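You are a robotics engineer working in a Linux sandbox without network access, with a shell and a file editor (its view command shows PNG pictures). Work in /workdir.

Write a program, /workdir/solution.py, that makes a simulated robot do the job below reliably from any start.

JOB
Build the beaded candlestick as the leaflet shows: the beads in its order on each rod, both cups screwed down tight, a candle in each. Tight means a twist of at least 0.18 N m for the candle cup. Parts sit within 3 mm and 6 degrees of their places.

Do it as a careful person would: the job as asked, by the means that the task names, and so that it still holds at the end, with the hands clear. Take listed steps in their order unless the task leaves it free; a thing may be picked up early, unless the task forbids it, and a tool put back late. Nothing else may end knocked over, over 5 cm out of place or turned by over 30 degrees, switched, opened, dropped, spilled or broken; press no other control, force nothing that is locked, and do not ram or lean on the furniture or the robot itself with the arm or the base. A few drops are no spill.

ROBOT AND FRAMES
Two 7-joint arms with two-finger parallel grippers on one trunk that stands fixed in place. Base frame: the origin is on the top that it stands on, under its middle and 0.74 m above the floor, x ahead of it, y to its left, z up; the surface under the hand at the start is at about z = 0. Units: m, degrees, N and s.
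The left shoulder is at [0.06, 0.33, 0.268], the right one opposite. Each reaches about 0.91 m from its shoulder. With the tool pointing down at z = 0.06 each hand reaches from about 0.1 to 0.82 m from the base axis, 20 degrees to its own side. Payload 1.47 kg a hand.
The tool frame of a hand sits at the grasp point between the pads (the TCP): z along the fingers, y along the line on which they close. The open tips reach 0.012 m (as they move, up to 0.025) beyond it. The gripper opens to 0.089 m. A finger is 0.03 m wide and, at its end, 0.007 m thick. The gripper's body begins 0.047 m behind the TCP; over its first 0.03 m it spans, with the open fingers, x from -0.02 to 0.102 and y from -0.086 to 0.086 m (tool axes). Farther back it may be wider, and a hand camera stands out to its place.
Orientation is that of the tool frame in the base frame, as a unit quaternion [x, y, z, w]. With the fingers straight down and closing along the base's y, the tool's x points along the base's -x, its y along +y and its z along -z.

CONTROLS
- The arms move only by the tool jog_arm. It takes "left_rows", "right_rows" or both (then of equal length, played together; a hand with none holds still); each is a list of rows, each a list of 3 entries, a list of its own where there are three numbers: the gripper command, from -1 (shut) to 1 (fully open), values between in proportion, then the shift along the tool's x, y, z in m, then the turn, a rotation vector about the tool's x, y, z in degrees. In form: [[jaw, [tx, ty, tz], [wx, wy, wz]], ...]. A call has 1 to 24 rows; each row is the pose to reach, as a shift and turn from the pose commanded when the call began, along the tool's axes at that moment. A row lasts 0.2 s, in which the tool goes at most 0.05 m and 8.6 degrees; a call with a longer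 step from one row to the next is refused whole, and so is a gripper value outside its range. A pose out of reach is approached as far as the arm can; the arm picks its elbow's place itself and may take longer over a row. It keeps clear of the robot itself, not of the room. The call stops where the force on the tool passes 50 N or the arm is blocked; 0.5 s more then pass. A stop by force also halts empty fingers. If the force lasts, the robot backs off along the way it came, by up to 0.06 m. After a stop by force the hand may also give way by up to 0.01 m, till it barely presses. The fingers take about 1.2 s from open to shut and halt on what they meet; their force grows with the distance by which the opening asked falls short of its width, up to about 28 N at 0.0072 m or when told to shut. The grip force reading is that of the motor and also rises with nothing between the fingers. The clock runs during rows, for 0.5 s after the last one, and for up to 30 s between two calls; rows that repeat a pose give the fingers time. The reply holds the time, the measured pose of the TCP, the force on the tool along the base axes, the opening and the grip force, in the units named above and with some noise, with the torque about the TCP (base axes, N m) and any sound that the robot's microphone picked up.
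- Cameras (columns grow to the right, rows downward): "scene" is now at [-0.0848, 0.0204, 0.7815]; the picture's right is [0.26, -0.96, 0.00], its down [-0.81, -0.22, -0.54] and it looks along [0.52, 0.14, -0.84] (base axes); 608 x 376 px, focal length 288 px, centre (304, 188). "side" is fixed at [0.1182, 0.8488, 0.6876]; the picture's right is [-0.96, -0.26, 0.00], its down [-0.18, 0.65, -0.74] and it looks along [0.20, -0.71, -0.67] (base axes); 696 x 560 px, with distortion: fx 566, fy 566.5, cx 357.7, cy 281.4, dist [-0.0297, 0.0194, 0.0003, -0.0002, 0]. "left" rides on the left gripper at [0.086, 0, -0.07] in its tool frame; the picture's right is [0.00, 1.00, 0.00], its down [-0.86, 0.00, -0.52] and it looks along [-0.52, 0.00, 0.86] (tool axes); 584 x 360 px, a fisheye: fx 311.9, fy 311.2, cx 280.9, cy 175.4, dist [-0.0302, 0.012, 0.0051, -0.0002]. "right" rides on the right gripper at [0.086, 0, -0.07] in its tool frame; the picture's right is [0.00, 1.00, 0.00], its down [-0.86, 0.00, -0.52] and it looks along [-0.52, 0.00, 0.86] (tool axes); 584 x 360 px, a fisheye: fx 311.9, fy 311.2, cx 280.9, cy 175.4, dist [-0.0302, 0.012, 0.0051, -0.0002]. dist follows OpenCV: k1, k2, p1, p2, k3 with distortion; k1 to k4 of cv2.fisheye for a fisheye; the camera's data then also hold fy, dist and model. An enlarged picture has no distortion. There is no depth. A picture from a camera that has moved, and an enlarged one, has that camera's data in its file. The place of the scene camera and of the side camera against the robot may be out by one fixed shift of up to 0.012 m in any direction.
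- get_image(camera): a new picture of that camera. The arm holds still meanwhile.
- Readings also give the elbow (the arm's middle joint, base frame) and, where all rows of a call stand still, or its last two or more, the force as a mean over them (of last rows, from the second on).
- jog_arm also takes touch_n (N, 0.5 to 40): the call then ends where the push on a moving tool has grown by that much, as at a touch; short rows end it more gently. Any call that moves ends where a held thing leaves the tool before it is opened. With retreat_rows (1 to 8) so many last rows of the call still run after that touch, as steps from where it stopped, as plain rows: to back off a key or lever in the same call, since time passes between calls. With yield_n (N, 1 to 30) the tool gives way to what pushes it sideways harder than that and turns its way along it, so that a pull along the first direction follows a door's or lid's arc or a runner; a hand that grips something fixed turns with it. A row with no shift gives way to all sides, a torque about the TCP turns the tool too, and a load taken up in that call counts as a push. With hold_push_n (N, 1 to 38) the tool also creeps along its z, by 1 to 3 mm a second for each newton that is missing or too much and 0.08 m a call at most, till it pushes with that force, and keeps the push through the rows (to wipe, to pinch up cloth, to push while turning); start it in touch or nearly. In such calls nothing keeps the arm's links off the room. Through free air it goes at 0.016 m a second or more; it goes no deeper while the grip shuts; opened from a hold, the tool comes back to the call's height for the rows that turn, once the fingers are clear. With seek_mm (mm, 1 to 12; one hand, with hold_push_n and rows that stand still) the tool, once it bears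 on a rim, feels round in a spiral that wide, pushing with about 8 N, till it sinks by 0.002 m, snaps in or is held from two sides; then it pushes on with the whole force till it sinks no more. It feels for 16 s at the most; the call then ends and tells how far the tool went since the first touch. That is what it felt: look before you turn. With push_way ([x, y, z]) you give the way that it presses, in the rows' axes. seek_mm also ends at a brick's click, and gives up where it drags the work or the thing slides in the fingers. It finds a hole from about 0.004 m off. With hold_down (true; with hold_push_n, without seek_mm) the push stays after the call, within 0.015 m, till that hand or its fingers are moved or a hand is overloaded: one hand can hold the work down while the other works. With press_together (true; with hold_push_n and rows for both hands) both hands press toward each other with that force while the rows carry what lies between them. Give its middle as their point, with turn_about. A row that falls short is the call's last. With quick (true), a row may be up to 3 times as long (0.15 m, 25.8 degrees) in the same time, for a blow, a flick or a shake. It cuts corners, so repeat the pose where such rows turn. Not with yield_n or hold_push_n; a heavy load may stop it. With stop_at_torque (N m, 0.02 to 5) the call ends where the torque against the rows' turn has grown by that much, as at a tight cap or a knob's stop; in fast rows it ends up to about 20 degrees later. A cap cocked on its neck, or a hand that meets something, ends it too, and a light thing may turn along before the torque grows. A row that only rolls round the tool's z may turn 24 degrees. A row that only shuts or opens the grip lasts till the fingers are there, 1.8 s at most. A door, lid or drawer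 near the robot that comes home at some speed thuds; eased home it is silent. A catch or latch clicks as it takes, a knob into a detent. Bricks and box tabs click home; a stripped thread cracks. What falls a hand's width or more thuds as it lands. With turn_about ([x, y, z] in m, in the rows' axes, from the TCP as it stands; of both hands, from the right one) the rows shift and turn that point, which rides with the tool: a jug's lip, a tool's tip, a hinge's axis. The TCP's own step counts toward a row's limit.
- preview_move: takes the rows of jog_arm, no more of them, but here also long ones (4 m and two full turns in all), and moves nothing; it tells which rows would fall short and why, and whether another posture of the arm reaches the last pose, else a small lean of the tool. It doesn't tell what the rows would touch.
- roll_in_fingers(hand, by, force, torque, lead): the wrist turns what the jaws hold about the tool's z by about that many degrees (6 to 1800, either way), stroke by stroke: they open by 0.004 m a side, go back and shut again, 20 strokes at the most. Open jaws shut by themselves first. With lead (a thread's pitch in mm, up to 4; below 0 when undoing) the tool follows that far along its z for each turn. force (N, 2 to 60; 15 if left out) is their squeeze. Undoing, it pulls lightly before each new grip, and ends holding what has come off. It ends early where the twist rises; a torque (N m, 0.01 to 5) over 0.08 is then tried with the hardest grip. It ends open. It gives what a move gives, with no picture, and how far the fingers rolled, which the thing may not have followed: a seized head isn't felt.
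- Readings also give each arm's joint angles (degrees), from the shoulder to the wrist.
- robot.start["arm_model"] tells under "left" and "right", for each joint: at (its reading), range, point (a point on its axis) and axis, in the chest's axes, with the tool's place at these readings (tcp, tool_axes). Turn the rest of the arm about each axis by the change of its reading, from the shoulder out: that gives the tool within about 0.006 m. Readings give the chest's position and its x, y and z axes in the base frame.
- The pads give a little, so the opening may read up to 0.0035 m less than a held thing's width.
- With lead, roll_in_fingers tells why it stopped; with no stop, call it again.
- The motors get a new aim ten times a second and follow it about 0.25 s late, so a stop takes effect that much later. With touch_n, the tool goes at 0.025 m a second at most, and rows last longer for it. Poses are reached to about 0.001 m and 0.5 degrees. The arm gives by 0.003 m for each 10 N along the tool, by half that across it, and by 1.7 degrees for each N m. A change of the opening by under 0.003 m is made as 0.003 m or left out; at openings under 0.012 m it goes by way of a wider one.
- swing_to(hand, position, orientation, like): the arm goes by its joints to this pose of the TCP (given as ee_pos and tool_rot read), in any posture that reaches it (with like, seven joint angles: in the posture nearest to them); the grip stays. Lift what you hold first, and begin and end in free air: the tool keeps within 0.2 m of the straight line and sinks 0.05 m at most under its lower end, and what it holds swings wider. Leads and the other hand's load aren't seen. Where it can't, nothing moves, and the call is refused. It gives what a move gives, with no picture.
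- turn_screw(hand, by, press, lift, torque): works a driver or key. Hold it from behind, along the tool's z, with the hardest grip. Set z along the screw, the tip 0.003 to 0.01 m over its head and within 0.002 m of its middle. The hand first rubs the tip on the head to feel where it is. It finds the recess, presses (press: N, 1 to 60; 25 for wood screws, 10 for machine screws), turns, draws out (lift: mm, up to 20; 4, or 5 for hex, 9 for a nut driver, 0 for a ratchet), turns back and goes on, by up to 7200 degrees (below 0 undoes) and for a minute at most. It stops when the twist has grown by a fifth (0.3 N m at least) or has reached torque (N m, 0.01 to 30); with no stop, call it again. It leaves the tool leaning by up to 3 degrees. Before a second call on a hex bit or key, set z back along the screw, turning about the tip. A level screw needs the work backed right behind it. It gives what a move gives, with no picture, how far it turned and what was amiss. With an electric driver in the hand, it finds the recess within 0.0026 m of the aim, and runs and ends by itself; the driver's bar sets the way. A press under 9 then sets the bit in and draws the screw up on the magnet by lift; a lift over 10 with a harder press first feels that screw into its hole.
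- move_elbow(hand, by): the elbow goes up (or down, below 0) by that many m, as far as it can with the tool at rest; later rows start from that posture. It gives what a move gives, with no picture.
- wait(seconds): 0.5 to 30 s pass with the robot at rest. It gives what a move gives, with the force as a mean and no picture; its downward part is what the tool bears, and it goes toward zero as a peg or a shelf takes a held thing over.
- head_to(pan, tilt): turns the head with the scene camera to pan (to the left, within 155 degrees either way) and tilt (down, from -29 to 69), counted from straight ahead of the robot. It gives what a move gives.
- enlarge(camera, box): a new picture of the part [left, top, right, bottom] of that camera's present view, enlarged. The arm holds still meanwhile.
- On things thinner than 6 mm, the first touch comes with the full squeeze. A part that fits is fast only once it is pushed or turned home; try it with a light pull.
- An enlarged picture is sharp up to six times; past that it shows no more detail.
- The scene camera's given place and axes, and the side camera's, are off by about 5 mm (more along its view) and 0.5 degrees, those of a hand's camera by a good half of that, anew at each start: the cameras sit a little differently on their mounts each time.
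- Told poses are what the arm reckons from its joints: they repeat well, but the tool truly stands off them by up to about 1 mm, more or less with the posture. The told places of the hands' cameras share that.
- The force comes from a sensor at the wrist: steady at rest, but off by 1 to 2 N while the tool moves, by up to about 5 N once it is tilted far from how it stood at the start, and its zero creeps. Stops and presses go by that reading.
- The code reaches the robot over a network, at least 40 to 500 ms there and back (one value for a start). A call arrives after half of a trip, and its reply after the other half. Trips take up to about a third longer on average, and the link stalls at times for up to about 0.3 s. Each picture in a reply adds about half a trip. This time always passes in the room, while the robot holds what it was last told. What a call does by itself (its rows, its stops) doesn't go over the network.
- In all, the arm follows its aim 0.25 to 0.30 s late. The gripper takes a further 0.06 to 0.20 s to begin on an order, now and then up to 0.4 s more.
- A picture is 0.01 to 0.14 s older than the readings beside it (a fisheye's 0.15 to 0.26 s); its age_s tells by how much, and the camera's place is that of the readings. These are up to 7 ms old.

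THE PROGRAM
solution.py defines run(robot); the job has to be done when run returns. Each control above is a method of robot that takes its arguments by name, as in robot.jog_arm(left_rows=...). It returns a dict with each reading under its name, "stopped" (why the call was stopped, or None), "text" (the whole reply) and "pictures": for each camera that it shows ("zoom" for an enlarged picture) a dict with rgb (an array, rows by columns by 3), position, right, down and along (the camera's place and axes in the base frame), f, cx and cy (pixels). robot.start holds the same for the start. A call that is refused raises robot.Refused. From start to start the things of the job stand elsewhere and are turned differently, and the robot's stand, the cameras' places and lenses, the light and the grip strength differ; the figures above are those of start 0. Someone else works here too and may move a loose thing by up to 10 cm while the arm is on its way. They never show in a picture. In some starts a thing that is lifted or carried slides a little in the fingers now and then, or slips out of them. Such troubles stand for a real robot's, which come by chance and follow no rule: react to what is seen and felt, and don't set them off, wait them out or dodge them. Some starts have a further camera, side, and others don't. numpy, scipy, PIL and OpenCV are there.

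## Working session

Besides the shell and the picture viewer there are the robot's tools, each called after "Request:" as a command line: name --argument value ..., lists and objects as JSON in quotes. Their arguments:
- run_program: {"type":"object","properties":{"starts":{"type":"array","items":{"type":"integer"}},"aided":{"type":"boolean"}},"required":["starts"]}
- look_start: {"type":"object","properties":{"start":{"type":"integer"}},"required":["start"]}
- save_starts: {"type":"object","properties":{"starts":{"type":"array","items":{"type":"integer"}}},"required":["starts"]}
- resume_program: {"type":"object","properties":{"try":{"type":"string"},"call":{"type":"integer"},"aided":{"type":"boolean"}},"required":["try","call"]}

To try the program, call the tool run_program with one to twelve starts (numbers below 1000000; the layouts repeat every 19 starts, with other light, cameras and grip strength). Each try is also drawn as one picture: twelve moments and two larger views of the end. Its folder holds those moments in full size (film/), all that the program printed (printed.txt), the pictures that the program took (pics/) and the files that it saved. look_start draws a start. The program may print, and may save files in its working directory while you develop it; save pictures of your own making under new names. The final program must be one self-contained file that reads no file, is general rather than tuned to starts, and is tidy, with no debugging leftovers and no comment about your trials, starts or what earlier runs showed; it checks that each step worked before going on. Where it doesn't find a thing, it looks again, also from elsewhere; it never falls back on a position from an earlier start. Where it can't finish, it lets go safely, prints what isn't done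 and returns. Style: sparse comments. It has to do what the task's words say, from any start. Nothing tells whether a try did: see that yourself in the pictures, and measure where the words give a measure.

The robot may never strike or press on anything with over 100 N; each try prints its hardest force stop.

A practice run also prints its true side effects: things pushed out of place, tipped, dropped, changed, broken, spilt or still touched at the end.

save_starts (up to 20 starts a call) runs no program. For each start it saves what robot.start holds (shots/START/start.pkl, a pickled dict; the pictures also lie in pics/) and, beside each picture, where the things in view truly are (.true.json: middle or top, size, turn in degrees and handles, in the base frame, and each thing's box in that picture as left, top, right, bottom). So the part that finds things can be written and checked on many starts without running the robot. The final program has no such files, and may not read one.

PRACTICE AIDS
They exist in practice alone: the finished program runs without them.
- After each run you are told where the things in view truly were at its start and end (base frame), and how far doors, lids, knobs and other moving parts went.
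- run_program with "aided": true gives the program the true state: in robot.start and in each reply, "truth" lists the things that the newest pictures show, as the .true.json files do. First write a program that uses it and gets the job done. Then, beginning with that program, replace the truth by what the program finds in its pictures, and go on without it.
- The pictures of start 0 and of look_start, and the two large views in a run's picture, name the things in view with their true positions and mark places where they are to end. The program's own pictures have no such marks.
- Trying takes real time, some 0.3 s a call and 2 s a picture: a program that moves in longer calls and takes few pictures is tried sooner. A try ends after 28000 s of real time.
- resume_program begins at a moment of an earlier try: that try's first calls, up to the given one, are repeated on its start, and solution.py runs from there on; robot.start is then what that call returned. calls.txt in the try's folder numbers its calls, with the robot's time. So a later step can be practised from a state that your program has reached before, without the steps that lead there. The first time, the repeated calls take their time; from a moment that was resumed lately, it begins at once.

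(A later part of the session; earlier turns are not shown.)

View /workdir/view/a.png

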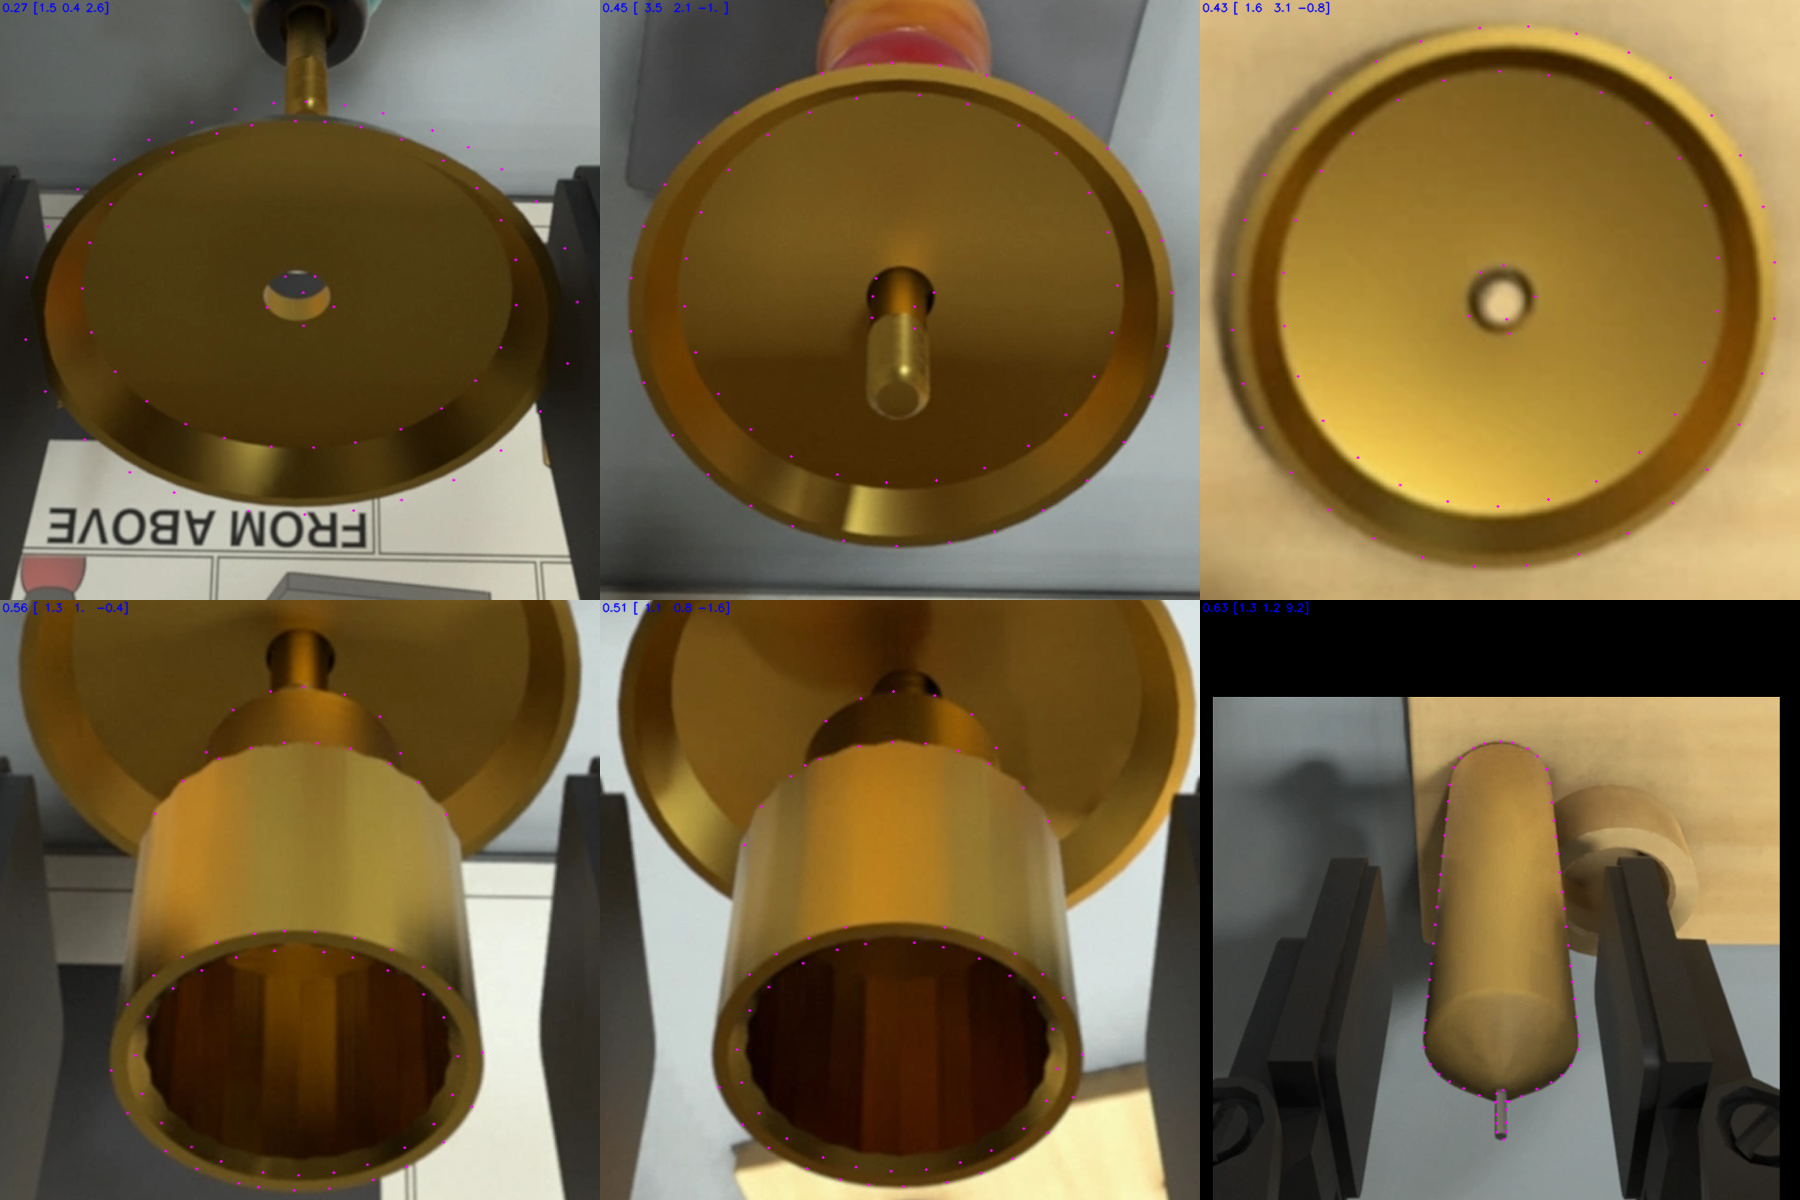

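```bash
cd /workdir && cat src/00_head.py src/10_kin.py src/20_space.py
```

```text
import copy
import math

import cv2
import numpy as np
from scipy.spatial.transform import Rotation

# ---------------------------------------------------------------- arm geometry

SHOULDER = {"left": np.array([0.06, 0.33, 0.268]), "right": np.array([0.06, -0.33, 0.268])}
JOINT_SIGN = {"left": np.array([-1, 1, -1, 1, -1, 1, -1]), "right": np.ones(7)}
JOINT_LOW = np.radians([-175, -116, -175, -3, -175, -95, -175])
JOINT_HIGH = np.radians([175, 118, 175, 181, 175, 178, 175])
EASY_LOW = np.radians([-166, -78, -85, 25, -76, 18, -166])
EASY_HIGH = np.radians([166, 85, 85, 166, 76, 165, 166])
UPPER_ARM = np.array([0.0525, 0, 0.293])
FOREARM = np.array([-0.0775, 0, 0.3425])
WRIST = np.array([-0.076, 0, 0.247])
HALF_TURN = np.diag([-1.0, -1.0, 1.0])
UP = np.array([0.0, 0.0, 1.0])


def unit(v):
    v = np.asarray(v, float)
    return v / np.maximum(np.linalg.norm(v, axis=-1, keepdims=True), 1e-12)


def about(axis, angle):
    c, s = np.cos(angle), np.sin(angle)
    i, j = (axis + 1) % 3, (axis + 2) % 3
    R = np.zeros(np.shape(angle) + (3, 3))
    R[..., axis, axis] = 1
    R[..., i, i], R[..., j, j], R[..., j, i], R[..., i, j] = c, c, s, -s
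    return R


def frame_on(axis):
    """Axes whose z is the given one."""
    x = unit(np.cross(axis, (0.31, 0.95, 0.07)))
    return np.stack([x, np.cross(axis, x), axis], -1)


def tool_down(yaw, tilt=0.0):
    """Fingers down, the camera looking toward yaw; a tilt above zero lowers the camera."""
    return about(2, np.radians(yaw)) @ np.diag([-1.0, 1.0, -1.0]) @ about(1, -np.radians(tilt))


def link_frames(hand, q):
    """Origins and axes of links 1 to 6 and of the tool, for postures q (n by 7, radians)."""
    q = np.atleast_2d(q) * JOINT_SIGN[hand]
    R = [about(2, q[:, 0])]
    for k in range(1, 7):
        R.append(R[-1] @ about(1 if k % 2 else 2, q[:, k]))
    shoulder = np.broadcast_to(SHOULDER[hand], (len(q), 3))
    elbow = shoulder + R[2] @ UPPER_ARM
    wrist = elbow + R[3] @ FOREARM
    R[6] = R[6] @ HALF_TURN
    return [shoulder, shoulder, elbow, elbow, wrist, wrist, wrist + R[5] @ WRIST], R


def postures(hand, p, R, step=4.0):
    """The easy postures that reach a tool pose, sampled along the last joint."""
    q7 = np.tile(np.radians(np.arange(-174, 174.1, step)), 2)
    side = np.repeat([1, -1], len(q7) // 2)
    R6 = R @ HALF_TURN @ about(2, -q7)
    d = p - R6 @ WRIST - SHOULDER[hand]
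    a, b = np.linalg.norm(UPPER_ARM), np.linalg.norm(FOREARM)
    bend = ((d * d).sum(1) - a * a - b * b) / (2 * a * b)
    q4 = math.atan2(UPPER_ARM[0], UPPER_ARM[2]) - math.atan2(FOREARM[0], FOREARM[2]) + np.arccos(np.clip(bend, -1, 1))
    fold = about(1, q4)
    w = unit(UPPER_ARM + fold @ FOREARM)
    along = (fold[:, :, 2] * w).sum(1)
    e = fold[:, :, 2] - along[:, None] * w
    d, y6 = unit(d), R6[:, :, 1]
    y_along = (y6 * d).sum(1)
    e1 = y6 - y_along[:, None] * d
    c = -along * y_along / np.maximum(np.linalg.norm(e, axis=1) * np.linalg.norm(e1, axis=1), 1e-9)
    valid = (np.abs(bend) < 1) & (np.abs(c) < 1)
    c, e, e1 = np.clip(c, -1, 1), unit(e), unit(e1)
    f = c[:, None] * e1 + (side * np.sqrt(1 - c * c))[:, None] * np.cross(d, e1)
    R3 = np.stack([d, f, np.cross(d, f)], 2) @ np.stack([w, e, np.cross(w, e)], 1)
    M = (R3 @ fold).transpose(0, 2, 1) @ R6
    q5, q6 = np.arctan2(-M[:, 0, 1], M[:, 1, 1]), np.arctan2(-M[:, 2, 0], M[:, 2, 2])
    found = []
    for s in (1, -1):
        q1 = np.arctan2(s * R3[:, 1, 2], s * R3[:, 0, 2])
        q3 = np.arctan2(s * R3[:, 2, 1], -s * R3[:, 2, 0])
        q2 = s * np.arccos(np.clip(R3[:, 2, 2], -1, 1))
        found.append(np.stack([q1, q2, q3, q4, q5, q6, q7], 1)[valid])
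    q = np.concatenate(found) * JOINT_SIGN[hand]
    return q[((q > EASY_LOW) & (q < EASY_HIGH)).all(1)]


# ---------------------------------------------------------------- free space

# link, x, y, z, radius; the left arm mirrors y
LINK_BALLS = np.array([
    (0, 0, 0, -0.07, 0.05), (0, 0, 0, 0, 0.052),
    (1, 0, 0.075, 0, 0.05), (1, 0, 0.08, 0.06, 0.05), (1, 0, 0.07, 0.12, 0.052), (1, 0, 0, 0.14, 0.05),
    (2, -0.0525, 0, -0.10, 0.048), (2, -0.035, 0.015, -0.06, 0.048), (2, 0, 0.045, 0, 0.048), (2, 0, 0, 0, 0.046),
    (3, 0, -0.05, 0, 0.046), (3, -0.04, -0.06, 0.02, 0.046), (3, -0.0775, -0.04, 0.05, 0.048),
    (3, -0.0775, 0, 0.11, 0.046), (3, -0.0775, 0, 0.17, 0.046),
    (4, 0, 0, -0.13, 0.044), (4, 0, -0.04, -0.09, 0.04), (4, 0, -0.065, -0.045, 0.04), (4, 0, -0.06, 0, 0.043),
    (5, 0, 0, 0, 0.043), (5, -0.076, 0, -0.012, 0.046), (5, -0.076, 0, 0.045, 0.041), (5, -0.035, 0, 0.02, 0.04),
])
BALL_LINK = LINK_BALLS[:, 0].astype(int)
TRUNK_BALLS = np.array(
    [(0.06, y, z, 0.051) for y in (0.33, -0.33) for z in np.arange(0.02, 0.19, 0.027)]
    + [(0.06 + 0.054 * math.cos(a), y + 0.054 * math.sin(a), 0.002, 0.011)
       for y in (0.33, -0.33) for a in np.arange(0, 6.28, 0.2)]
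    + [(-0.02, 0.33, 0.04, 0.04), (-0.02, -0.33, 0.04, 0.04)]
    + [(0, 0, 0.01, 0.048), (0, 0, 0.045, 0.05), (0.02, 0, 0.1, 0.04), (-0.03, 0, 0.1, 0.04), (-0.09, 0, 0.1, 0.04)]
    + [(-0.02 - 0.16 * (z - 0.1), 0, z, 0.035) for z in np.arange(0.14, 0.75, 0.04)]
    + [(-0.1, 0, 0.8, 0.09)])
CORNERS = np.array([(x, y, z) for x in (-1, 1) for y in (-1, 1) for z in (-1, 1)], float)
FULL_OPEN = 0.089
PAD_HALF = 0.016


def tip_reach(width):
    """How far the finger tips stand beyond the TCP at an opening."""
    return math.sqrt(0.055 ** 2 - ((width - 0.018) / 2) ** 2) - 0.0299


def hand_boxes(width, shut_to=None):
    """Middles and half sizes of boxes round the hand; the first two are the pads, swept down to shut_to."""
    inner = width if shut_to is None else shut_to
    tip, back, w = max(tip_reach(width), tip_reach(inner)), tip_reach(width), width / 2
    finger = [
        (-PAD_HALF, PAD_HALF, inner / 2, w + 0.007, back - 0.042, tip),
        (-0.0095, 0.0095, inner / 2 + 0.007, w + 0.0145, back - 0.052, tip - 0.008),
        (-0.014, 0.014, min(inner / 2 + 0.002, 0.014), w + 0.016, -0.05, tip - 0.041),
        (-0.008, 0.008, inner / 2 + 0.012, w + 0.032, back - 0.075, tip - 0.051),
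        (-0.008, 0.008, 0.045, min(w + 0.051, 0.087), back - 0.1, tip - 0.062),
    ]
    boxes = [(x0, x1, s * y0, s * y1, z0, z1) for x0, x1, y0, y1, z0, z1 in finger for s in (1, -1)] + [
        (-0.026, 0.026, -0.051, 0.051, -0.08, -0.047), (-0.036, 0.036, -0.05, 0.05, -0.18, -0.08),
        (-0.054, -0.026, -0.016, 0.016, -0.114, -0.077), (0.073, 0.107, -0.021, 0.021, -0.094, -0.058),
        (0.03, 0.08, -0.008, 0.008, -0.12, -0.078),
    ]
    boxes = np.array(boxes).reshape(-1, 3, 2)
    return boxes.mean(2), np.abs(boxes[..., 1] - boxes[..., 0]) / 2


def box_distance(points, middle, half):
    d = np.abs(points - middle) - half
    return np.sqrt((np.maximum(d, 0) ** 2).sum(-1)) + np.minimum(d.max(-1), 0)


def boxes_to_balls(p, R, boxes, balls):
    """Least gap between the hand's boxes at n poses and balls (m by 4, or n by m by 4)."""
    gap = np.full(len(p), 1.0)
    if balls.shape[-2]:
        local = ((balls[..., :3] - p[:, None]) @ R).astype(np.float32)
        for middle, half in zip(*np.float32(boxes)):
            gap = np.minimum(gap, (box_distance(local, middle, half) - balls[..., 3]).min(1))
    return gap


def ball_gaps(a, b):
    """Least gap between two sets of balls, for each of n postures."""
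    if not b.shape[-2]:
        return np.full(len(a), 1.0)
    d = np.linalg.norm(a[:, :, None, :3] - b[..., None, :, :3], axis=-1)
    return (d - a[:, :, None, 3] - b[..., None, :, 3]).min((1, 2))


def arm_balls(hand, origins, axes):
    centres = LINK_BALLS[:, 1:4] * (1, 1 if hand == "right" else -1, 1)
    at = np.stack([origins[k] + axes[k] @ c for k, c in zip(BALL_LINK, centres)], 1)
    return np.concatenate([at, np.broadcast_to(LINK_BALLS[:, 4:], at.shape[:2] + (1,))], 2)


def whole_arm_balls(hand, q, width):
    origins, axes = link_frames(hand, q)
    local = [(0, 0, z, 0.052) for z in (-0.08, -0.12, -0.16)] + [(0.09, 0, -0.076, 0.03), (0.055, 0, -0.1, 0.02)]
    for s in (1, -1):
        local += [(0, s * (width / 2 + 0.005), z, 0.022) for z in (0.008, -0.02)] + [(0, s * 0.058, -0.06, 0.032)]
    local = np.array(local)
    hand_balls = np.column_stack([origins[6][0] + local[:, :3] @ axes[6][0].T, local[:, 3]])
    return np.vstack([arm_balls(hand, origins, axes)[0], hand_balls])


class Slab:
    """A flat box on the table: a parts board or the candlestick's base plate."""

    def __init__(self, middle, yaw, half, top):
        self.middle, self.yaw, self.half, self.top = np.array(middle, float), yaw, np.array(half, float), top

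    def local(self, points):
        return (points[..., :2] - self.middle) @ about(2, self.yaw)[:2, :2]

    def world(self, xy, z):
        xy = self.middle + np.asarray(xy) @ about(2, self.yaw)[:2, :2].T
        return np.concatenate([xy, np.full(xy.shape[:-1] + (1,), z)], -1)

    def outside(self, points):
        return box_distance(self.local(points), 0, self.half)

    def gap(self, points):
        a, b = self.outside(points), points[..., 2] - self.top
        return np.hypot(np.maximum(a, 0), np.maximum(b, 0)) + np.minimum(np.maximum(a, b), 0)

    def rim(self, spacing):
        """Points along the top's edges, and the edges' directions."""
        corners = self.world(self.half * [(1, 1), (-1, 1), (-1, -1), (1, -1)], self.top)
        points, ways = [], []
        for a, b in zip(corners, np.roll(corners, -1, 0)):
            t = np.linspace(0, 1, int(np.linalg.norm(b - a) / spacing) + 1, endpoint=False)[:, None]
            points.append(a + t * (b - a))
            ways.append(unit(b - a) + 0 * t)
        return np.vstack(points), np.vstack(ways)


class Room:
    """The walls, the shelf over the back of the table and the leaflet's stand, placed by its front edge's middle."""

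    SHELF_DEPTH, SHELF_Z = 0.265, 0.645
    LEAFLET_HALF, LEAFLET_RISE = 0.209, np.array([0.152, 0, 0.268])

    def __init__(self, side_wall, back_wall, leaflet, leaflet_yaw=0.0):
        self.side_wall, self.back_wall = side_wall, back_wall
        self.leaflet, self.leaflet_yaw = np.array(leaflet), leaflet_yaw

    def leaflet_gap(self, points):
        x, y, z = np.moveaxis((points - self.leaflet) @ about(2, self.leaflet_yaw), -1, 0)
        back, _, up = unit(self.LEAFLET_RISE)
        return np.maximum(np.maximum(z * back - x * up, z - self.LEAFLET_RISE[2]), np.abs(y) - self.LEAFLET_HALF)

    def gap(self, points):
        x, y, z = np.moveaxis(points, -1, 0)
        shelf = np.maximum(self.back_wall - self.SHELF_DEPTH - x, self.SHELF_Z - z)
        brackets = np.maximum(self.back_wall - 0.04 - x, 0.45 - z)
        far_end = np.maximum(self.side_wall + 1.25 - y, z - 0.12)
        return np.minimum.reduce([y - self.side_wall, self.back_wall - x, shelf, brackets, far_end,
                                  self.leaflet_gap(points)])


class Space:
    """What one arm has to keep clear of."""

    def __init__(self, hand, room, slabs, things, other_arm):
        self.hand, self.room, self.slabs, self.things = hand, room, slabs, things
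        self.robot = np.vstack([TRUNK_BALLS, other_arm])
        own = np.hypot(*(self.robot[:, :2] - SHOULDER[hand][:2]).T) < 0.09
        self.foreign = self.robot[~(own & (self.robot[:, 2] < 0.2))]
        self.tall = things[things[:, 2] + things[:, 3] > 0.05]

    def hand_gap(self, p, R, boxes):
        """Gap between the hand at n poses and everything but its own arm."""
        corners = (boxes[0][:, None] + CORNERS * boxes[1][:, None]).reshape(-1, 3)
        corners = p[:, None] + corners @ R.transpose(0, 2, 1)
        gap = np.minimum(corners[..., 2], self.room.gap(corners) - 0.005)
        for slab in self.slabs:
            gap = np.minimum(gap, slab.gap(corners))
        gap = gap.min(1)
        low, high = corners.min(1), corners.max(1)
        balls = np.vstack([self.things, self.robot + (0, 0, 0, 0.006)])
        for start in range(0, len(p), 24):
            part = slice(start, start + 24)
            near = ((balls[:, :3] + balls[:, 3:] + 0.03 > low[part].min(0))
                    & (balls[:, :3] - balls[:, 3:] - 0.03 < high[part].max(0))).all(1)
            gap[part] = np.minimum(gap[part], boxes_to_balls(p[part], R[part], boxes, balls[near]))
        return np.minimum(gap, 0.03)

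    def arm_gap(self, q, boxes):
        """Gap between the links at n postures and everything, the arm's own hand included."""
        origins, axes = link_frames(self.hand, q)
        balls = arm_balls(self.hand, origins, axes)
        moving, far = balls[:, BALL_LINK >= 1], balls[:, BALL_LINK >= 3]
        gap = (np.minimum(self.room.gap(moving[..., :3]), moving[..., 2] - 0.04) - moving[..., 3]).min(1) - 0.01
        return np.minimum.reduce([
            gap, ball_gaps(moving, self.foreign) - 0.01, ball_gaps(far, self.robot), ball_gaps(far, self.tall[::3]) - 0.01,
            ball_gaps(balls[:, BALL_LINK >= 4], balls[:, BALL_LINK <= 1]),
            boxes_to_balls(origins[6], axes[6], boxes, balls[:, BALL_LINK <= 3])])

    def path_gap(self, q, boxes):
        origins, axes = link_frames(self.hand, q)
        return np.minimum(self.arm_gap(q, boxes) + 0.008, self.hand_gap(origins[6], axes[6], boxes))


def jacobian(hand, q):
    origins, axes = link_frames(hand, q)
    spin = np.stack([axes[k][:, :, 1 if k % 2 else 2] for k in range(7)], 1) * JOINT_SIGN[hand][:, None]
    lever = origins[6][:, None] - np.stack(origins, 1)
    return np.concatenate([np.cross(spin, lever), 0.3 * spin], 2).transpose(0, 2, 1), origins[6], axes[6]


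def follow_line(hand, q, p, R):
    """The postures that a straight move of the tool to p, R passes through, or None."""
    _, (p0,), (R0,) = jacobian(hand, q)
    turn = Rotation.from_matrix(R @ R0.T).as_rotvec()
    steps = int(max(np.linalg.norm(p - p0) / 0.015, np.linalg.norm(turn) / 0.1)) + 1
    path = [q]
    for t in np.arange(1, steps + 1) / steps:
        aim = Rotation.from_rotvec(turn * t).as_matrix() @ R0
        for _ in range(2):
            (J,), (at,), (axes,) = jacobian(hand, q)
            error = np.r_[p0 + t * (p - p0) - at, 0.3 * Rotation.from_matrix(aim @ axes.T).as_rotvec()]
            q = q + J.T @ np.linalg.solve(J @ J.T + 1e-5 * np.eye(6), error)
        if np.abs(error).max() > 0.004 or (q < JOINT_LOW + 0.03).any() or (q > JOINT_HIGH - 0.02).any():
            return None
        path.append(q)


def ranked_postures(space, p, R, boxes, near):
    """Clear postures for a tool pose with their costs, the best first."""
    q = postures(space.hand, p, R, 6.0)
    q = q[link_frames(space.hand, q)[0][2][:, 2] > 0.3]
    if not len(q):
        return q, np.zeros(0)
    slack = np.minimum(q - EASY_LOW, EASY_HIGH - q)
    agility = np.linalg.svd(jacobian(space.hand, q)[0], compute_uv=False)[:, -1]
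    cost = (np.abs(q - near) @ (0.15, 0.15, 0.15, 0.1, 0.12, 0.1, 0.05) + 0.15 * np.abs(q[:, [2, 4]]).sum(1)
            + 2 * np.maximum(0.25 - slack, 0).sum(1) + 20 * np.maximum(0.07 - agility, 0))
    order = np.argsort(cost)[:60]
    order = order[agility[order] > 0.025]
    q, cost = q[order], cost[order]
    if not len(q):
        return q, cost
    gap = space.arm_gap(q, boxes)
    cost = cost + 30 * np.maximum(0.03 - gap, 0)
    order = [i for i in np.argsort(cost) if gap[i] > 0.004]
    return q[order], cost[order]


def joint_route(space, start, goal, boxes, rng):
    """Postures from start to goal that are joined by clear straight lines of the joints, or None."""
    ends = space.path_gap(np.array([start, goal]), boxes)

    def clear(a, b):
        q = np.linspace(a, b, int(np.abs(b - a).max() / 0.06) + 2)
        need = np.minimum.reduce([np.full(len(q), 0.022)] + [
            gap - 0.002 + 0.03 * np.abs(q - end).max(1) for gap, end in zip(ends, (start, goal))])
        return all((space.path_gap(q[i::4], boxes) >= need[i::4]).all() for i in range(min(4, len(q))))

    if clear(start, goal):
        return [start, goal]
    trees = [[(start, None)], [(goal, None)]]
    for attempt in range(500):
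        grow, other = trees[attempt % 2], trees[1 - attempt % 2]
        spread = min(0.25 + attempt / 120, 1.3)
        aim = np.clip(start + rng.random() * (goal - start) + rng.normal(0, spread, 7), EASY_LOW, EASY_HIGH)
        parent = min(grow, key=lambda node: np.linalg.norm(node[0] - aim))
        aim = parent[0] + (aim - parent[0]) * min(1, 1.0 / np.abs(aim - parent[0]).max())
        if link_frames(space.hand, aim)[0][6][0, 2] > 0.55 or not clear(parent[0], aim):
            continue
        grow.append((aim, parent))
        link = min(other, key=lambda node: np.linalg.norm(node[0] - aim))
        if clear(aim, link[0]):
            route = []
            for node in (grow[-1], link) if attempt % 2 == 0 else (link, grow[-1]):
                route.reverse()
                while node:
                    route.append(node[0])
                    node = node[1]
            short = [0]
            while short[-1] < len(route) - 1:
                i = short[-1]
                short.append(next(j for j in range(len(route) - 1, i, -1) if j == i + 1 or clear(route[i], route[j])))
            return [route[i] for i in short]
    return None
```

```bash
cd /workdir && cat src/30_view.py src/40_shapes.py
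```

```text
# ---------------------------------------------------------------- pictures

MOUNT_AT = np.array([0.0864, 0.0, -0.0703])
MOUNT_AXES = unit([[0, 1, 0], [-0.856, 0, -0.517], [-0.517, 0, 0.856]])
FISHEYE_SIZE = (584, 360)


def sample(image, uv, nearest=False):
    flat = np.clip(uv, -9, 9999).astype(np.float32).reshape(-1, 2)
    count = len(flat)
    grid = np.concatenate([flat, np.zeros((-count % 512 or 512, 2), np.float32)]).reshape(-1, 512, 2)
    values = cv2.remap(image, grid, None, cv2.INTER_NEAREST if nearest else cv2.INTER_LINEAR)
    return values.reshape(grid.shape[0] * 512, -1)[:count].reshape(uv.shape[:-1] + image.shape[2:])


def tones(rgb):
    """Log brightness, redness and yellowness."""
    r, g, b = np.moveaxis(np.log(np.asarray(rgb, np.float32) + 10), -1, 0)
    return np.stack([(r + g + b) / 3, r - g, g - b], -1)


class View:
    """An enlarged picture with its camera; offset is the camera's true shift and turn in its own axes."""

    def __init__(self, picture, offset=np.zeros(6)):
        self.picture = picture
        self.rgb = np.ascontiguousarray(picture["rgb"])
        self.f, self.middle = picture["f"], np.array([picture["cx"], picture["cy"]])
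        self.told_at = np.array(picture["position"], float)
        self.told_axes = Rotation.from_matrix([picture["right"], picture["down"], picture["along"]]).as_matrix()
        self.tool_axes = Rotation.from_matrix(self.told_axes.T @ MOUNT_AXES).as_matrix()
        self.tool_at = self.told_at - self.tool_axes @ MOUNT_AT
        self.open = np.ones(self.rgb.shape[:2], np.uint8)
        self.grey = np.array([np.median(tones(self.rgb[::8, ::8])[..., 0]), 0.03, 0.04])
        self.cache = {}
        self.correct(offset)

    def correct(self, offset):
        self.at = self.told_at + offset[:3] @ self.told_axes
        self.axes = Rotation.from_rotvec(offset[3:]).as_matrix().T @ self.told_axes

    def in_hand(self, hide=True):
        """The same picture with its camera placed in the tool's frame."""
        view = copy.copy(self)
        view.at, view.axes = (self.at - self.tool_at) @ self.tool_axes, self.axes @ self.tool_axes
        view.open = self.open if hide else np.ones_like(self.open)
        return view

    def project(self, points):
        c = (points - self.at) @ self.axes.T
        return self.middle + self.f * c[..., :2] / np.maximum(c[..., 2:], 1e-4)

    def ray(self, uv):
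        xy = (np.asarray(uv, float) - self.middle) / self.f
        return unit(np.concatenate([xy, np.ones(xy.shape[:-1] + (1,))], -1) @ self.axes)

    def on_level(self, uv, z):
        ray = self.ray(uv)
        return self.at + ray * (z - self.at[2]) / ray[..., 2:]

    def scale(self, point):
        """Pixels for each metre at a point."""
        return self.f / max((point - self.at) @ self.axes[2], 0.02)

    def shows(self, points):
        return sample(self.open, self.project(points), True) > 0

    def hide(self, points):
        ahead = (points - self.at) @ self.axes[2] > 0.015
        if ahead.sum() > 2:
            hull = cv2.convexHull(np.clip(self.project(points[ahead]), -2e4, 2e4).astype(np.int32))
            cv2.fillConvexPoly(self.open, hull, 0)

    def hide_balls(self, balls):
        shell = unit(np.array([(x, y, z) for x in (-1, 0, 1) for y in (-1, 0, 1) for z in (-1, 0, 1) if x or y or z]))
        for ball in balls:
            if np.linalg.norm(ball[:3] - self.at) > ball[3] + 0.03:
                self.hide(ball[:3] + 1.05 * ball[3] * shell)

    def hide_room(self, room):
        side, rise = (0, room.LEAFLET_HALF + 0.004, 0), room.LEAFLET_RISE
        corners = np.array([np.multiply(s, side) + c for s in (1, -1) for c in ((-0.004, 0, 0), rise, rise * (1.1, 0, 0))])
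        solids = [room.leaflet + corners @ about(2, room.leaflet_yaw).T,
                  np.array([(x, room.side_wall + 0.01, z) for x in (-0.1, 0.8) for z in (0, 0.5)]),
                  np.array([(room.back_wall - 0.01, y, z) for y in (-0.6, 0.9) for z in (0, 0.5)])]
        for solid in solids:
            self.hide(np.linspace(solid[:, None], solid, 24).reshape(-1, 3))

    def hide_hand(self, width, margin=0.0007):
        for middle, half in list(zip(*hand_boxes(width)))[:11]:
            self.hide(self.tool_at + (middle + CORNERS * (half + margin)) @ self.tool_axes.T)

    def tones(self, blur):
        if ("tones", blur) not in self.cache:
            self.cache["tones", blur] = cv2.GaussianBlur(tones(self.rgb), (0, 0), blur)
        return self.cache["tones", blur]

    def contrast(self, blur):
        """The colour gradient's structure tensor, scaled to the height of a step."""
        if ("contrast", blur) not in self.cache:
            image = cv2.GaussianBlur(tones(self.rgb), (0, 0), blur) * np.float32([1, 1.3, 1]) * 2.5 * math.hypot(blur, 1)
            gx, gy = (cv2.Sobel(image, -1, *order, scale=1 / 8) for order in ((1, 0), (0, 1)))
            self.cache["contrast", blur] = np.dstack([(gx * gx).sum(2), (gx * gy).sum(2), (gy * gy).sum(2)])
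        return self.cache["contrast", blur]

    def normals(self, points, ways):
        uv = self.project(points)
        along = unit(self.project(points + 1e-4 * ways) - uv)
        return uv, along[..., ::-1] * (-1, 1)

    def edge(self, uv, normal, blur):
        """How strong an edge lies across the normals at these pixels."""
        xx, xy, yy = np.moveaxis(sample(self.contrast(blur), uv), -1, 0)
        nx, ny = np.float32(normal[..., 0]), np.float32(normal[..., 1])
        across = np.maximum(xx * nx * nx + 2 * xy * nx * ny + yy * ny * ny, 0)
        return np.maximum(np.sqrt(across) - np.sqrt(np.maximum(xx + yy - across, 0)), 0)

    def blur_for(self, point, size):
        return min((1.0, 1.5, 2.2, 3.3, 5.0, 7.5, 11.0), key=lambda b: abs(math.log(b / (size * self.scale(point)))))


def edge_support(views, outline_for, size):
    """For n guesses, the mean edge strength (0 to 1) along their outlines, and how many views' worth of them show."""
    total, seen = 0.0, 0.0
    for view in views:
        points, ways = outline_for(view)
        uv, normal = view.normals(points, ways)
        strength = view.edge(uv, normal, view.blur_for(points.reshape(-1, 3)[0], size))
        shown = sample(view.open, uv, True)
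        total = total + (shown * strength ** 2 / (strength ** 2 + 0.12 ** 2)).mean(-1)
        seen = seen + shown.mean(-1)
    return total / (seen + 0.15), seen


def nearest_edges(view, points, ways, reach):
    """Pixels, normals, signed steps to the best edge within reach (m), and the trust in each."""
    uv, normal = view.normals(points, ways)
    middle = points.mean(0)
    blur = view.blur_for(middle, reach / 4)
    pixels = max(reach * view.scale(middle), 2.0)
    steps = np.linspace(-pixels, pixels, 2 * int(min(1.5 * pixels / blur, 12)) + 5)
    line = uv[:, None] + steps[:, None] * normal[:, None]
    strength = view.edge(line, normal[:, None], blur)
    peak = (strength[:, 1:-1] >= strength[:, :-2]) & (strength[:, 1:-1] >= strength[:, 2:])
    trust = strength[:, 1:-1] ** 2 / (strength[:, 1:-1] ** 2 + 0.1 ** 2) * peak
    best = (trust * strength[:, 1:-1] ** 0.15 * np.exp(-(steps[1:-1] / pixels) ** 2)).argmax(1)
    rows = np.arange(len(uv))
    a, b, c = (strength[rows, best + k] for k in range(3))
    step = steps[best + 1] + np.clip((c - a) / np.maximum(4 * b - 2 * a - 2 * c, 1e-6), -1, 1) * (steps[1] - steps[0])
    shown = sample(view.open, line, True)[rows, best + 1] * sample(view.open, uv, True)
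    return uv, normal, step, trust[rows, best] * shown


class Fit:
    """The pose near at, R in which outline_for(view, at, R) lies on the views' edges.

    spread is the expected error of the shift (m) and turn (radians) along frame's axes, slack how far each view may
    be off across and along its sight, and reaches how far each round looks for edges. The search begins at start.
    share is how much of the outline found an edge.
    """

    def __init__(self, views, outline_for, at, R, spread, reaches, slack=(1e-5, 1e-5), frame=np.eye(3), start=None):
        self.at, self.R = at if start is None else start, R
        views = [view for view in views if view.shows(outline_for(view, self.at, R)[0]).any()] or views[:1]
        spread = np.r_[spread, np.tile((slack[0], slack[0], slack[1]), len(views))]
        sights = [frame_on(unit(at - view.at)) for view in views]
        x = np.r_[(self.at - at) @ frame, np.zeros(len(spread) - 3)]
        for reach in reaches:
            rows, misses, trusts, seen = [], [], [], 0
            for k, view in enumerate(views):
                points, ways = outline_for(view, self.at, self.R)
                lever, own = points - self.at, slice(6 + 3 * k, 9 + 3 * k)
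                points = points + sights[k] @ x[own]
                uv, normal, step, trust = nearest_edges(view, points, ways, reach)
                depth = np.maximum((points - view.at) @ view.axes[2], 0.02)[:, None]
                across = normal @ view.axes[:2]
                across = across - view.axes[2] * (across * (points - view.at)).sum(1)[:, None] / depth
                row = np.zeros((len(uv), len(x)))
                row[:, :6], row[:, own] = np.hstack([across @ frame, np.cross(lever, across) @ frame]), across @ sights[k]
                noise = np.maximum(reach / 2.5, 0.7 * depth / view.f)
                rows.append(row / noise)
                misses.append(step * (depth / noise)[:, 0] / view.f)
                trusts.append(trust)
                seen += sample(view.open, uv, True).sum()
            A, miss, trust = np.vstack(rows), np.concatenate(misses), np.concatenate(trusts)
            weight = trust / (1 + miss ** 2)
            for _ in range(4):
                H = A.T @ (A * weight[:, None]) + np.diag(spread ** -2.0)
                change = np.linalg.solve(H, A.T @ (weight * miss) - x / spread ** 2)
                weight = trust / (1 + (miss - A @ change) ** 2) ** 2
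            x = x + change
            self.at, self.R = at + frame @ x[:3], Rotation.from_rotvec(frame @ x[3:6]).as_matrix() @ R
        self.share = (trust * (np.abs(miss - A @ change) < 1.3)).sum() / (seen + 10)
        self.error = np.sqrt(np.diag(np.linalg.inv(H))[:6])
        self.shifts = [(view, sight @ x[6 + 3 * k:9 + 3 * k]) for k, (view, sight) in enumerate(zip(views, sights))]


def segments(ends, spacing):
    """Points along line segments, and the segments' directions."""
    counts = [int(np.linalg.norm(b - a) / spacing) + 2 for a, b in ends]
    return (np.vstack([np.linspace(a, b, n) for (a, b), n in zip(ends, counts)]),
            np.repeat(unit(ends[:, 1] - ends[:, 0]), counts, 0))


def finger_outline(width):
    """Edges of both fingers that stand out against the table, in the tool's frame."""
    edges = 0.001 * np.array([
        [(-11, 0, -1.05), (10, 0, -1.05)], [(-14.7, 0, -5), (-14.7, 0, -34)], [(13.8, 3, 0.15), (13.8, 6, 0.15)],
        [(15.77, 6.92, -3), (15.77, 6.92, -9)], [(7.8, 13.86, -13), (7.8, 13.86, -26)],
    ]) + (0, width / 2, tip_reach(width))
    return segments(np.vstack([edges, edges * (1, -1, 1)]), 0.0012)


def mount_error(views):
    """How a hand's camera truly sits on its mount, from pictures of the fingers; and the share of edges found."""
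    views = [view.in_hand(hide=False) for view in views]
    shifts = np.mgrid[-0.007:0.0071:0.0007, -0.007:0.0071:0.0007, -0.012:0.0121:0.002].reshape(3, -1).T @ MOUNT_AXES

    def placed(view, at, R):
        points, ways = finger_outline(view.width)
        return at + (points - MOUNT_AT) @ R.T, ways @ R.T

    support, _ = edge_support(views, lambda view: placed(view, MOUNT_AT + shifts[:, None], np.eye(3)), 0.0005)
    fit = Fit(views, placed, MOUNT_AT + shifts[support.argmax()], np.eye(3), [0.003] * 3 + [0.004] * 3,
              (0.0015, 0.001, 0.0006, 0.0004, 0.0003))
    turn = Rotation.from_matrix(fit.R.T).as_rotvec()
    return np.r_[MOUNT_AXES @ fit.R.T @ (MOUNT_AT - fit.at), MOUNT_AXES @ turn], fit.share


# ---------------------------------------------------------------- shapes

def circles(rings, count):
    """Points round the z axis for each (radius, height), and their directions."""
    angle = (np.arange(count) + 0.5) * 2 * np.pi / count
    r, z = np.reshape(rings, (-1, 2)).T[:, :, None]
    c, s = np.cos(angle) + 0 * r, np.sin(angle) + 0 * r
    return np.stack([r * c, r * s, z + 0 * c], -1).reshape(-1, 3), np.stack([-s, c, 0 * c], -1).reshape(-1, 3)


class Shape:
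    """A turned thing. Each list holds (radius, height) in mm from its middle: the outer wall as convex pieces
    from the bottom up, the inner wall from the top down, and the edges that show as rings."""

    POINTS = 64

    def __init__(self, pieces, inner, rims):
        self.pieces = [0.001 * np.array(piece, float) for piece in pieces]
        self.rims = 0.001 * np.array(rims, float)
        self.outer = np.vstack(self.pieces)
        self.radius, (self.bottom, self.top) = self.outer[:, 0].max(), self.outer[[0, -1], 1]
        self.size = np.linalg.norm(self.outer, axis=1).max()
        self.solid = np.zeros((1200, 300), np.uint8)
        profile = np.vstack([self.outer, 0.001 * np.array(inner, float)])
        cv2.fillPoly(self.solid, [np.round(self.cell(*profile.T)).astype(np.int32)], 1)
        self.solid = cv2.erode(self.solid, np.ones((3, 3), np.uint8))
        self.tables, self.hull = {}, circles(self.outer, 16)[0]

    @staticmethod
    def cell(r, z):
        return np.stack([r * 1e4, z * 1e4 + 600], -1)

    def seen_from(self, eye):
        """Evenly spread points and directions of the edges that show from a place, and their whole length."""
        sight = frame_on(unit(eye))

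        def flat(points):
            c = (points - eye) @ sight
            return c[:, :2] * np.linalg.norm(eye) / -c[:, 2:]

        points, ways = [], []
        for piece in self.pieces:
            cloud = circles(piece, 72)[0]
            loop = cloud[cv2.convexHull(np.float32(flat(cloud)), returnPoints=False).ravel()]
            loop = np.vstack([loop, loop[:1]])
            run = np.r_[0, np.cumsum(np.linalg.norm(np.diff(flat(loop), axis=0), axis=1))]
            line = np.stack([np.interp(np.arange(0, run[-1], 0.0007), run, v) for v in loop.T], 1)
            points.append(line)
            ways.append(unit(np.roll(line, -1, 0) - np.roll(line, 1, 0)))
        for rim in self.rims:
            ring, way = circles(rim, int(rim[0] * 2 * np.pi / 0.0007) + 4)
            apart = np.linalg.norm(flat(ring)[:, None] - flat(np.vstack(points)), axis=2).min(1) > 0.0007
            points.append(ring[apart])
            ways.append(way[apart])
        points, ways = np.vstack(points), np.vstack(ways)
        ray = points[:, None] + unit(eye - points)[:, None] * np.geomspace(0.0006, 2 * self.size, 30)[:, None]
        shown = ~sample(self.solid, self.cell(np.hypot(ray[..., 0], ray[..., 1]), ray[..., 2]), True).any(1)
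        points, ways = points[shown], ways[shown]
        run = np.cumsum(np.linalg.norm(flat(points + 0.0007 * ways) - flat(points), axis=1))
        pick = np.searchsorted(run, (np.arange(self.POINTS) + 0.5) * run[-1] / self.POINTS)
        return points[pick], ways[pick], run[-1]

    def edges(self, view, at, axis):
        """Points, directions and whole length of the edges in a view, for one or many poses."""
        sight = view.at - at
        distance = min((0.12, 0.2, 0.4), key=lambda d: abs(d - np.linalg.norm(sight.reshape(-1, 3)[0])))
        if distance not in self.tables:
            table = [self.seen_from(distance * np.array([math.sin(e), 0, math.cos(e)]))
                     for e in np.radians(np.arange(1.5, 180, 3))]
            self.tables[distance] = [np.array(column) for column in zip(*table)]
        row = np.degrees(np.arccos(np.clip((unit(sight) * axis).sum(-1), -1, 1))) // 3
        y = unit(np.cross(axis, sight + 1e-7))
        R = np.stack(np.broadcast_arrays(np.cross(y, axis), y, axis), -2)
        points, ways, length = (column[np.minimum(row, 59).astype(int)] for column in self.tables[distance])
        return at[..., None, :] + points @ R, ways @ R, length

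    def outline(self, view, at, R):
        return self.edges(view, at, R[:, 2])[:2]

    def depth_below(self, axis):
        """How far the lowest point lies under the middle."""
        up = axis[..., 2:]
        return (self.outer[:, 0] * np.sqrt(np.maximum(1 - up ** 2, 0)) - self.outer[:, 1] * up).max(-1)

    def balls(self, at, axis):
        """Small balls that cover the outer wall and the ends."""
        wall = np.vstack([(0, self.bottom), self.outer, (0, self.top)])
        run = np.r_[0, np.cumsum(np.linalg.norm(np.diff(wall, axis=0), axis=1))]
        rings = np.stack([np.interp(np.arange(0.002, run[-1], 0.004), run, v) for v in wall.T], 1)
        points = np.vstack([circles(ring, int(ring[0] * 2 * np.pi / 0.005) + 1)[0] for ring in rings])
        return np.column_stack([at + points @ frame_on(axis).T, np.full(len(points), 0.0005)])


class Kind(Shape):
    """A sort of part: how many there are, and the ranges of its brightness, redness, yellowness and goldness."""

    def __init__(self, name, count, colour, *profile):
        super().__init__(*profile)
        self.name, self.count, self.colour = name, count, np.array(colour, np.float32)
        self.height, self.is_bead = -2 * self.bottom, name.endswith("bead")


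def bead(radius, height, bulge, shoulder):
    t, end = np.sin(np.linspace(-np.pi / 2, np.pi / 2, 15)), height / 2
    hole = [(4.3, end), (3.45, end - 0.8), (3.45, 0.8 - end), (4.3, -end)]
    return [np.stack([radius - bulge * t ** 2 - shoulder * t ** 8, t * end], 1)], hole, hole[1:3]


ANY = (-9, 9)
BRASS = [ANY, (-0.15, 0.6), ANY, (0.45, 9)]
SPACER = Kind("spacer bead", 4, [(-9, -0.5), (-0.25, 0.35), (-9, 0.35), ANY], *bead(9.4, 12, 1.1, 0.7))
ROUND = Kind("round bead", 3, [ANY, (-9, -0.3), ANY, ANY], *bead(13.75, 24, 4.9, 1.3))
DISC = Kind("disc bead", 3, [(-0.4, 9), (-0.2, 0.2), (-9, 0.2), ANY], *bead(12.9, 12, 2.2, 0.6))
BARREL = Kind("barrel bead", 2, [ANY, (0.38, 9), (0.5, 9), ANY], *bead(11.9, 28, 2.5, 0.5))
SMALL = Kind("small bead", 2, [ANY, (0.5, 9), ANY, (-9, -0.4)], *bead(11.35, 19, 3.3, 0.7))
DISH = Kind("dish", 2, BRASS, [[(9, -5), (24, -1), (27.5, 5)]], [(26, 5), (22.5, 0), (3.6, 0), (3.6, -5)],
            [(27.5, 5), (22.5, 0), (3.6, 0), (3.6, -5)])
CUP = Kind("cup", 2, BRASS, [[(9, -17.6), (9, -8.3)], [(9, -8.3), (13.35, -3.6), (13.35, 17.6)]],
           [(11.6, 17.6), (11.6, -2.6), (3, -2.6), (3, -17.6)],
           [(11.6, 17.6), (13.35, 17.6), (13.35, -3.6), (9, -17.6), (3, -17.6)])
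CANDLE = Kind("candle", 2, [ANY, (-0.15, 0.38), ANY, (0.27, 0.5)],
              [[(10.5, -37.5), (10.5, 30), (2, 37.5)], [(0.6, 37.5), (0.6, 43.5)]], [(0, 43.5), (0, -37.5)],
              [(10.5, -37.5)])
KINDS = (ROUND, SMALL, BARREL, SPACER, DISC, DISH, CUP, CANDLE)
THREAD = Shape([[(2.87, -12), (2.87, -1.4), (1.95, 0)]], [(0, 0), (0, -12)], [(1.95, 0)])
```

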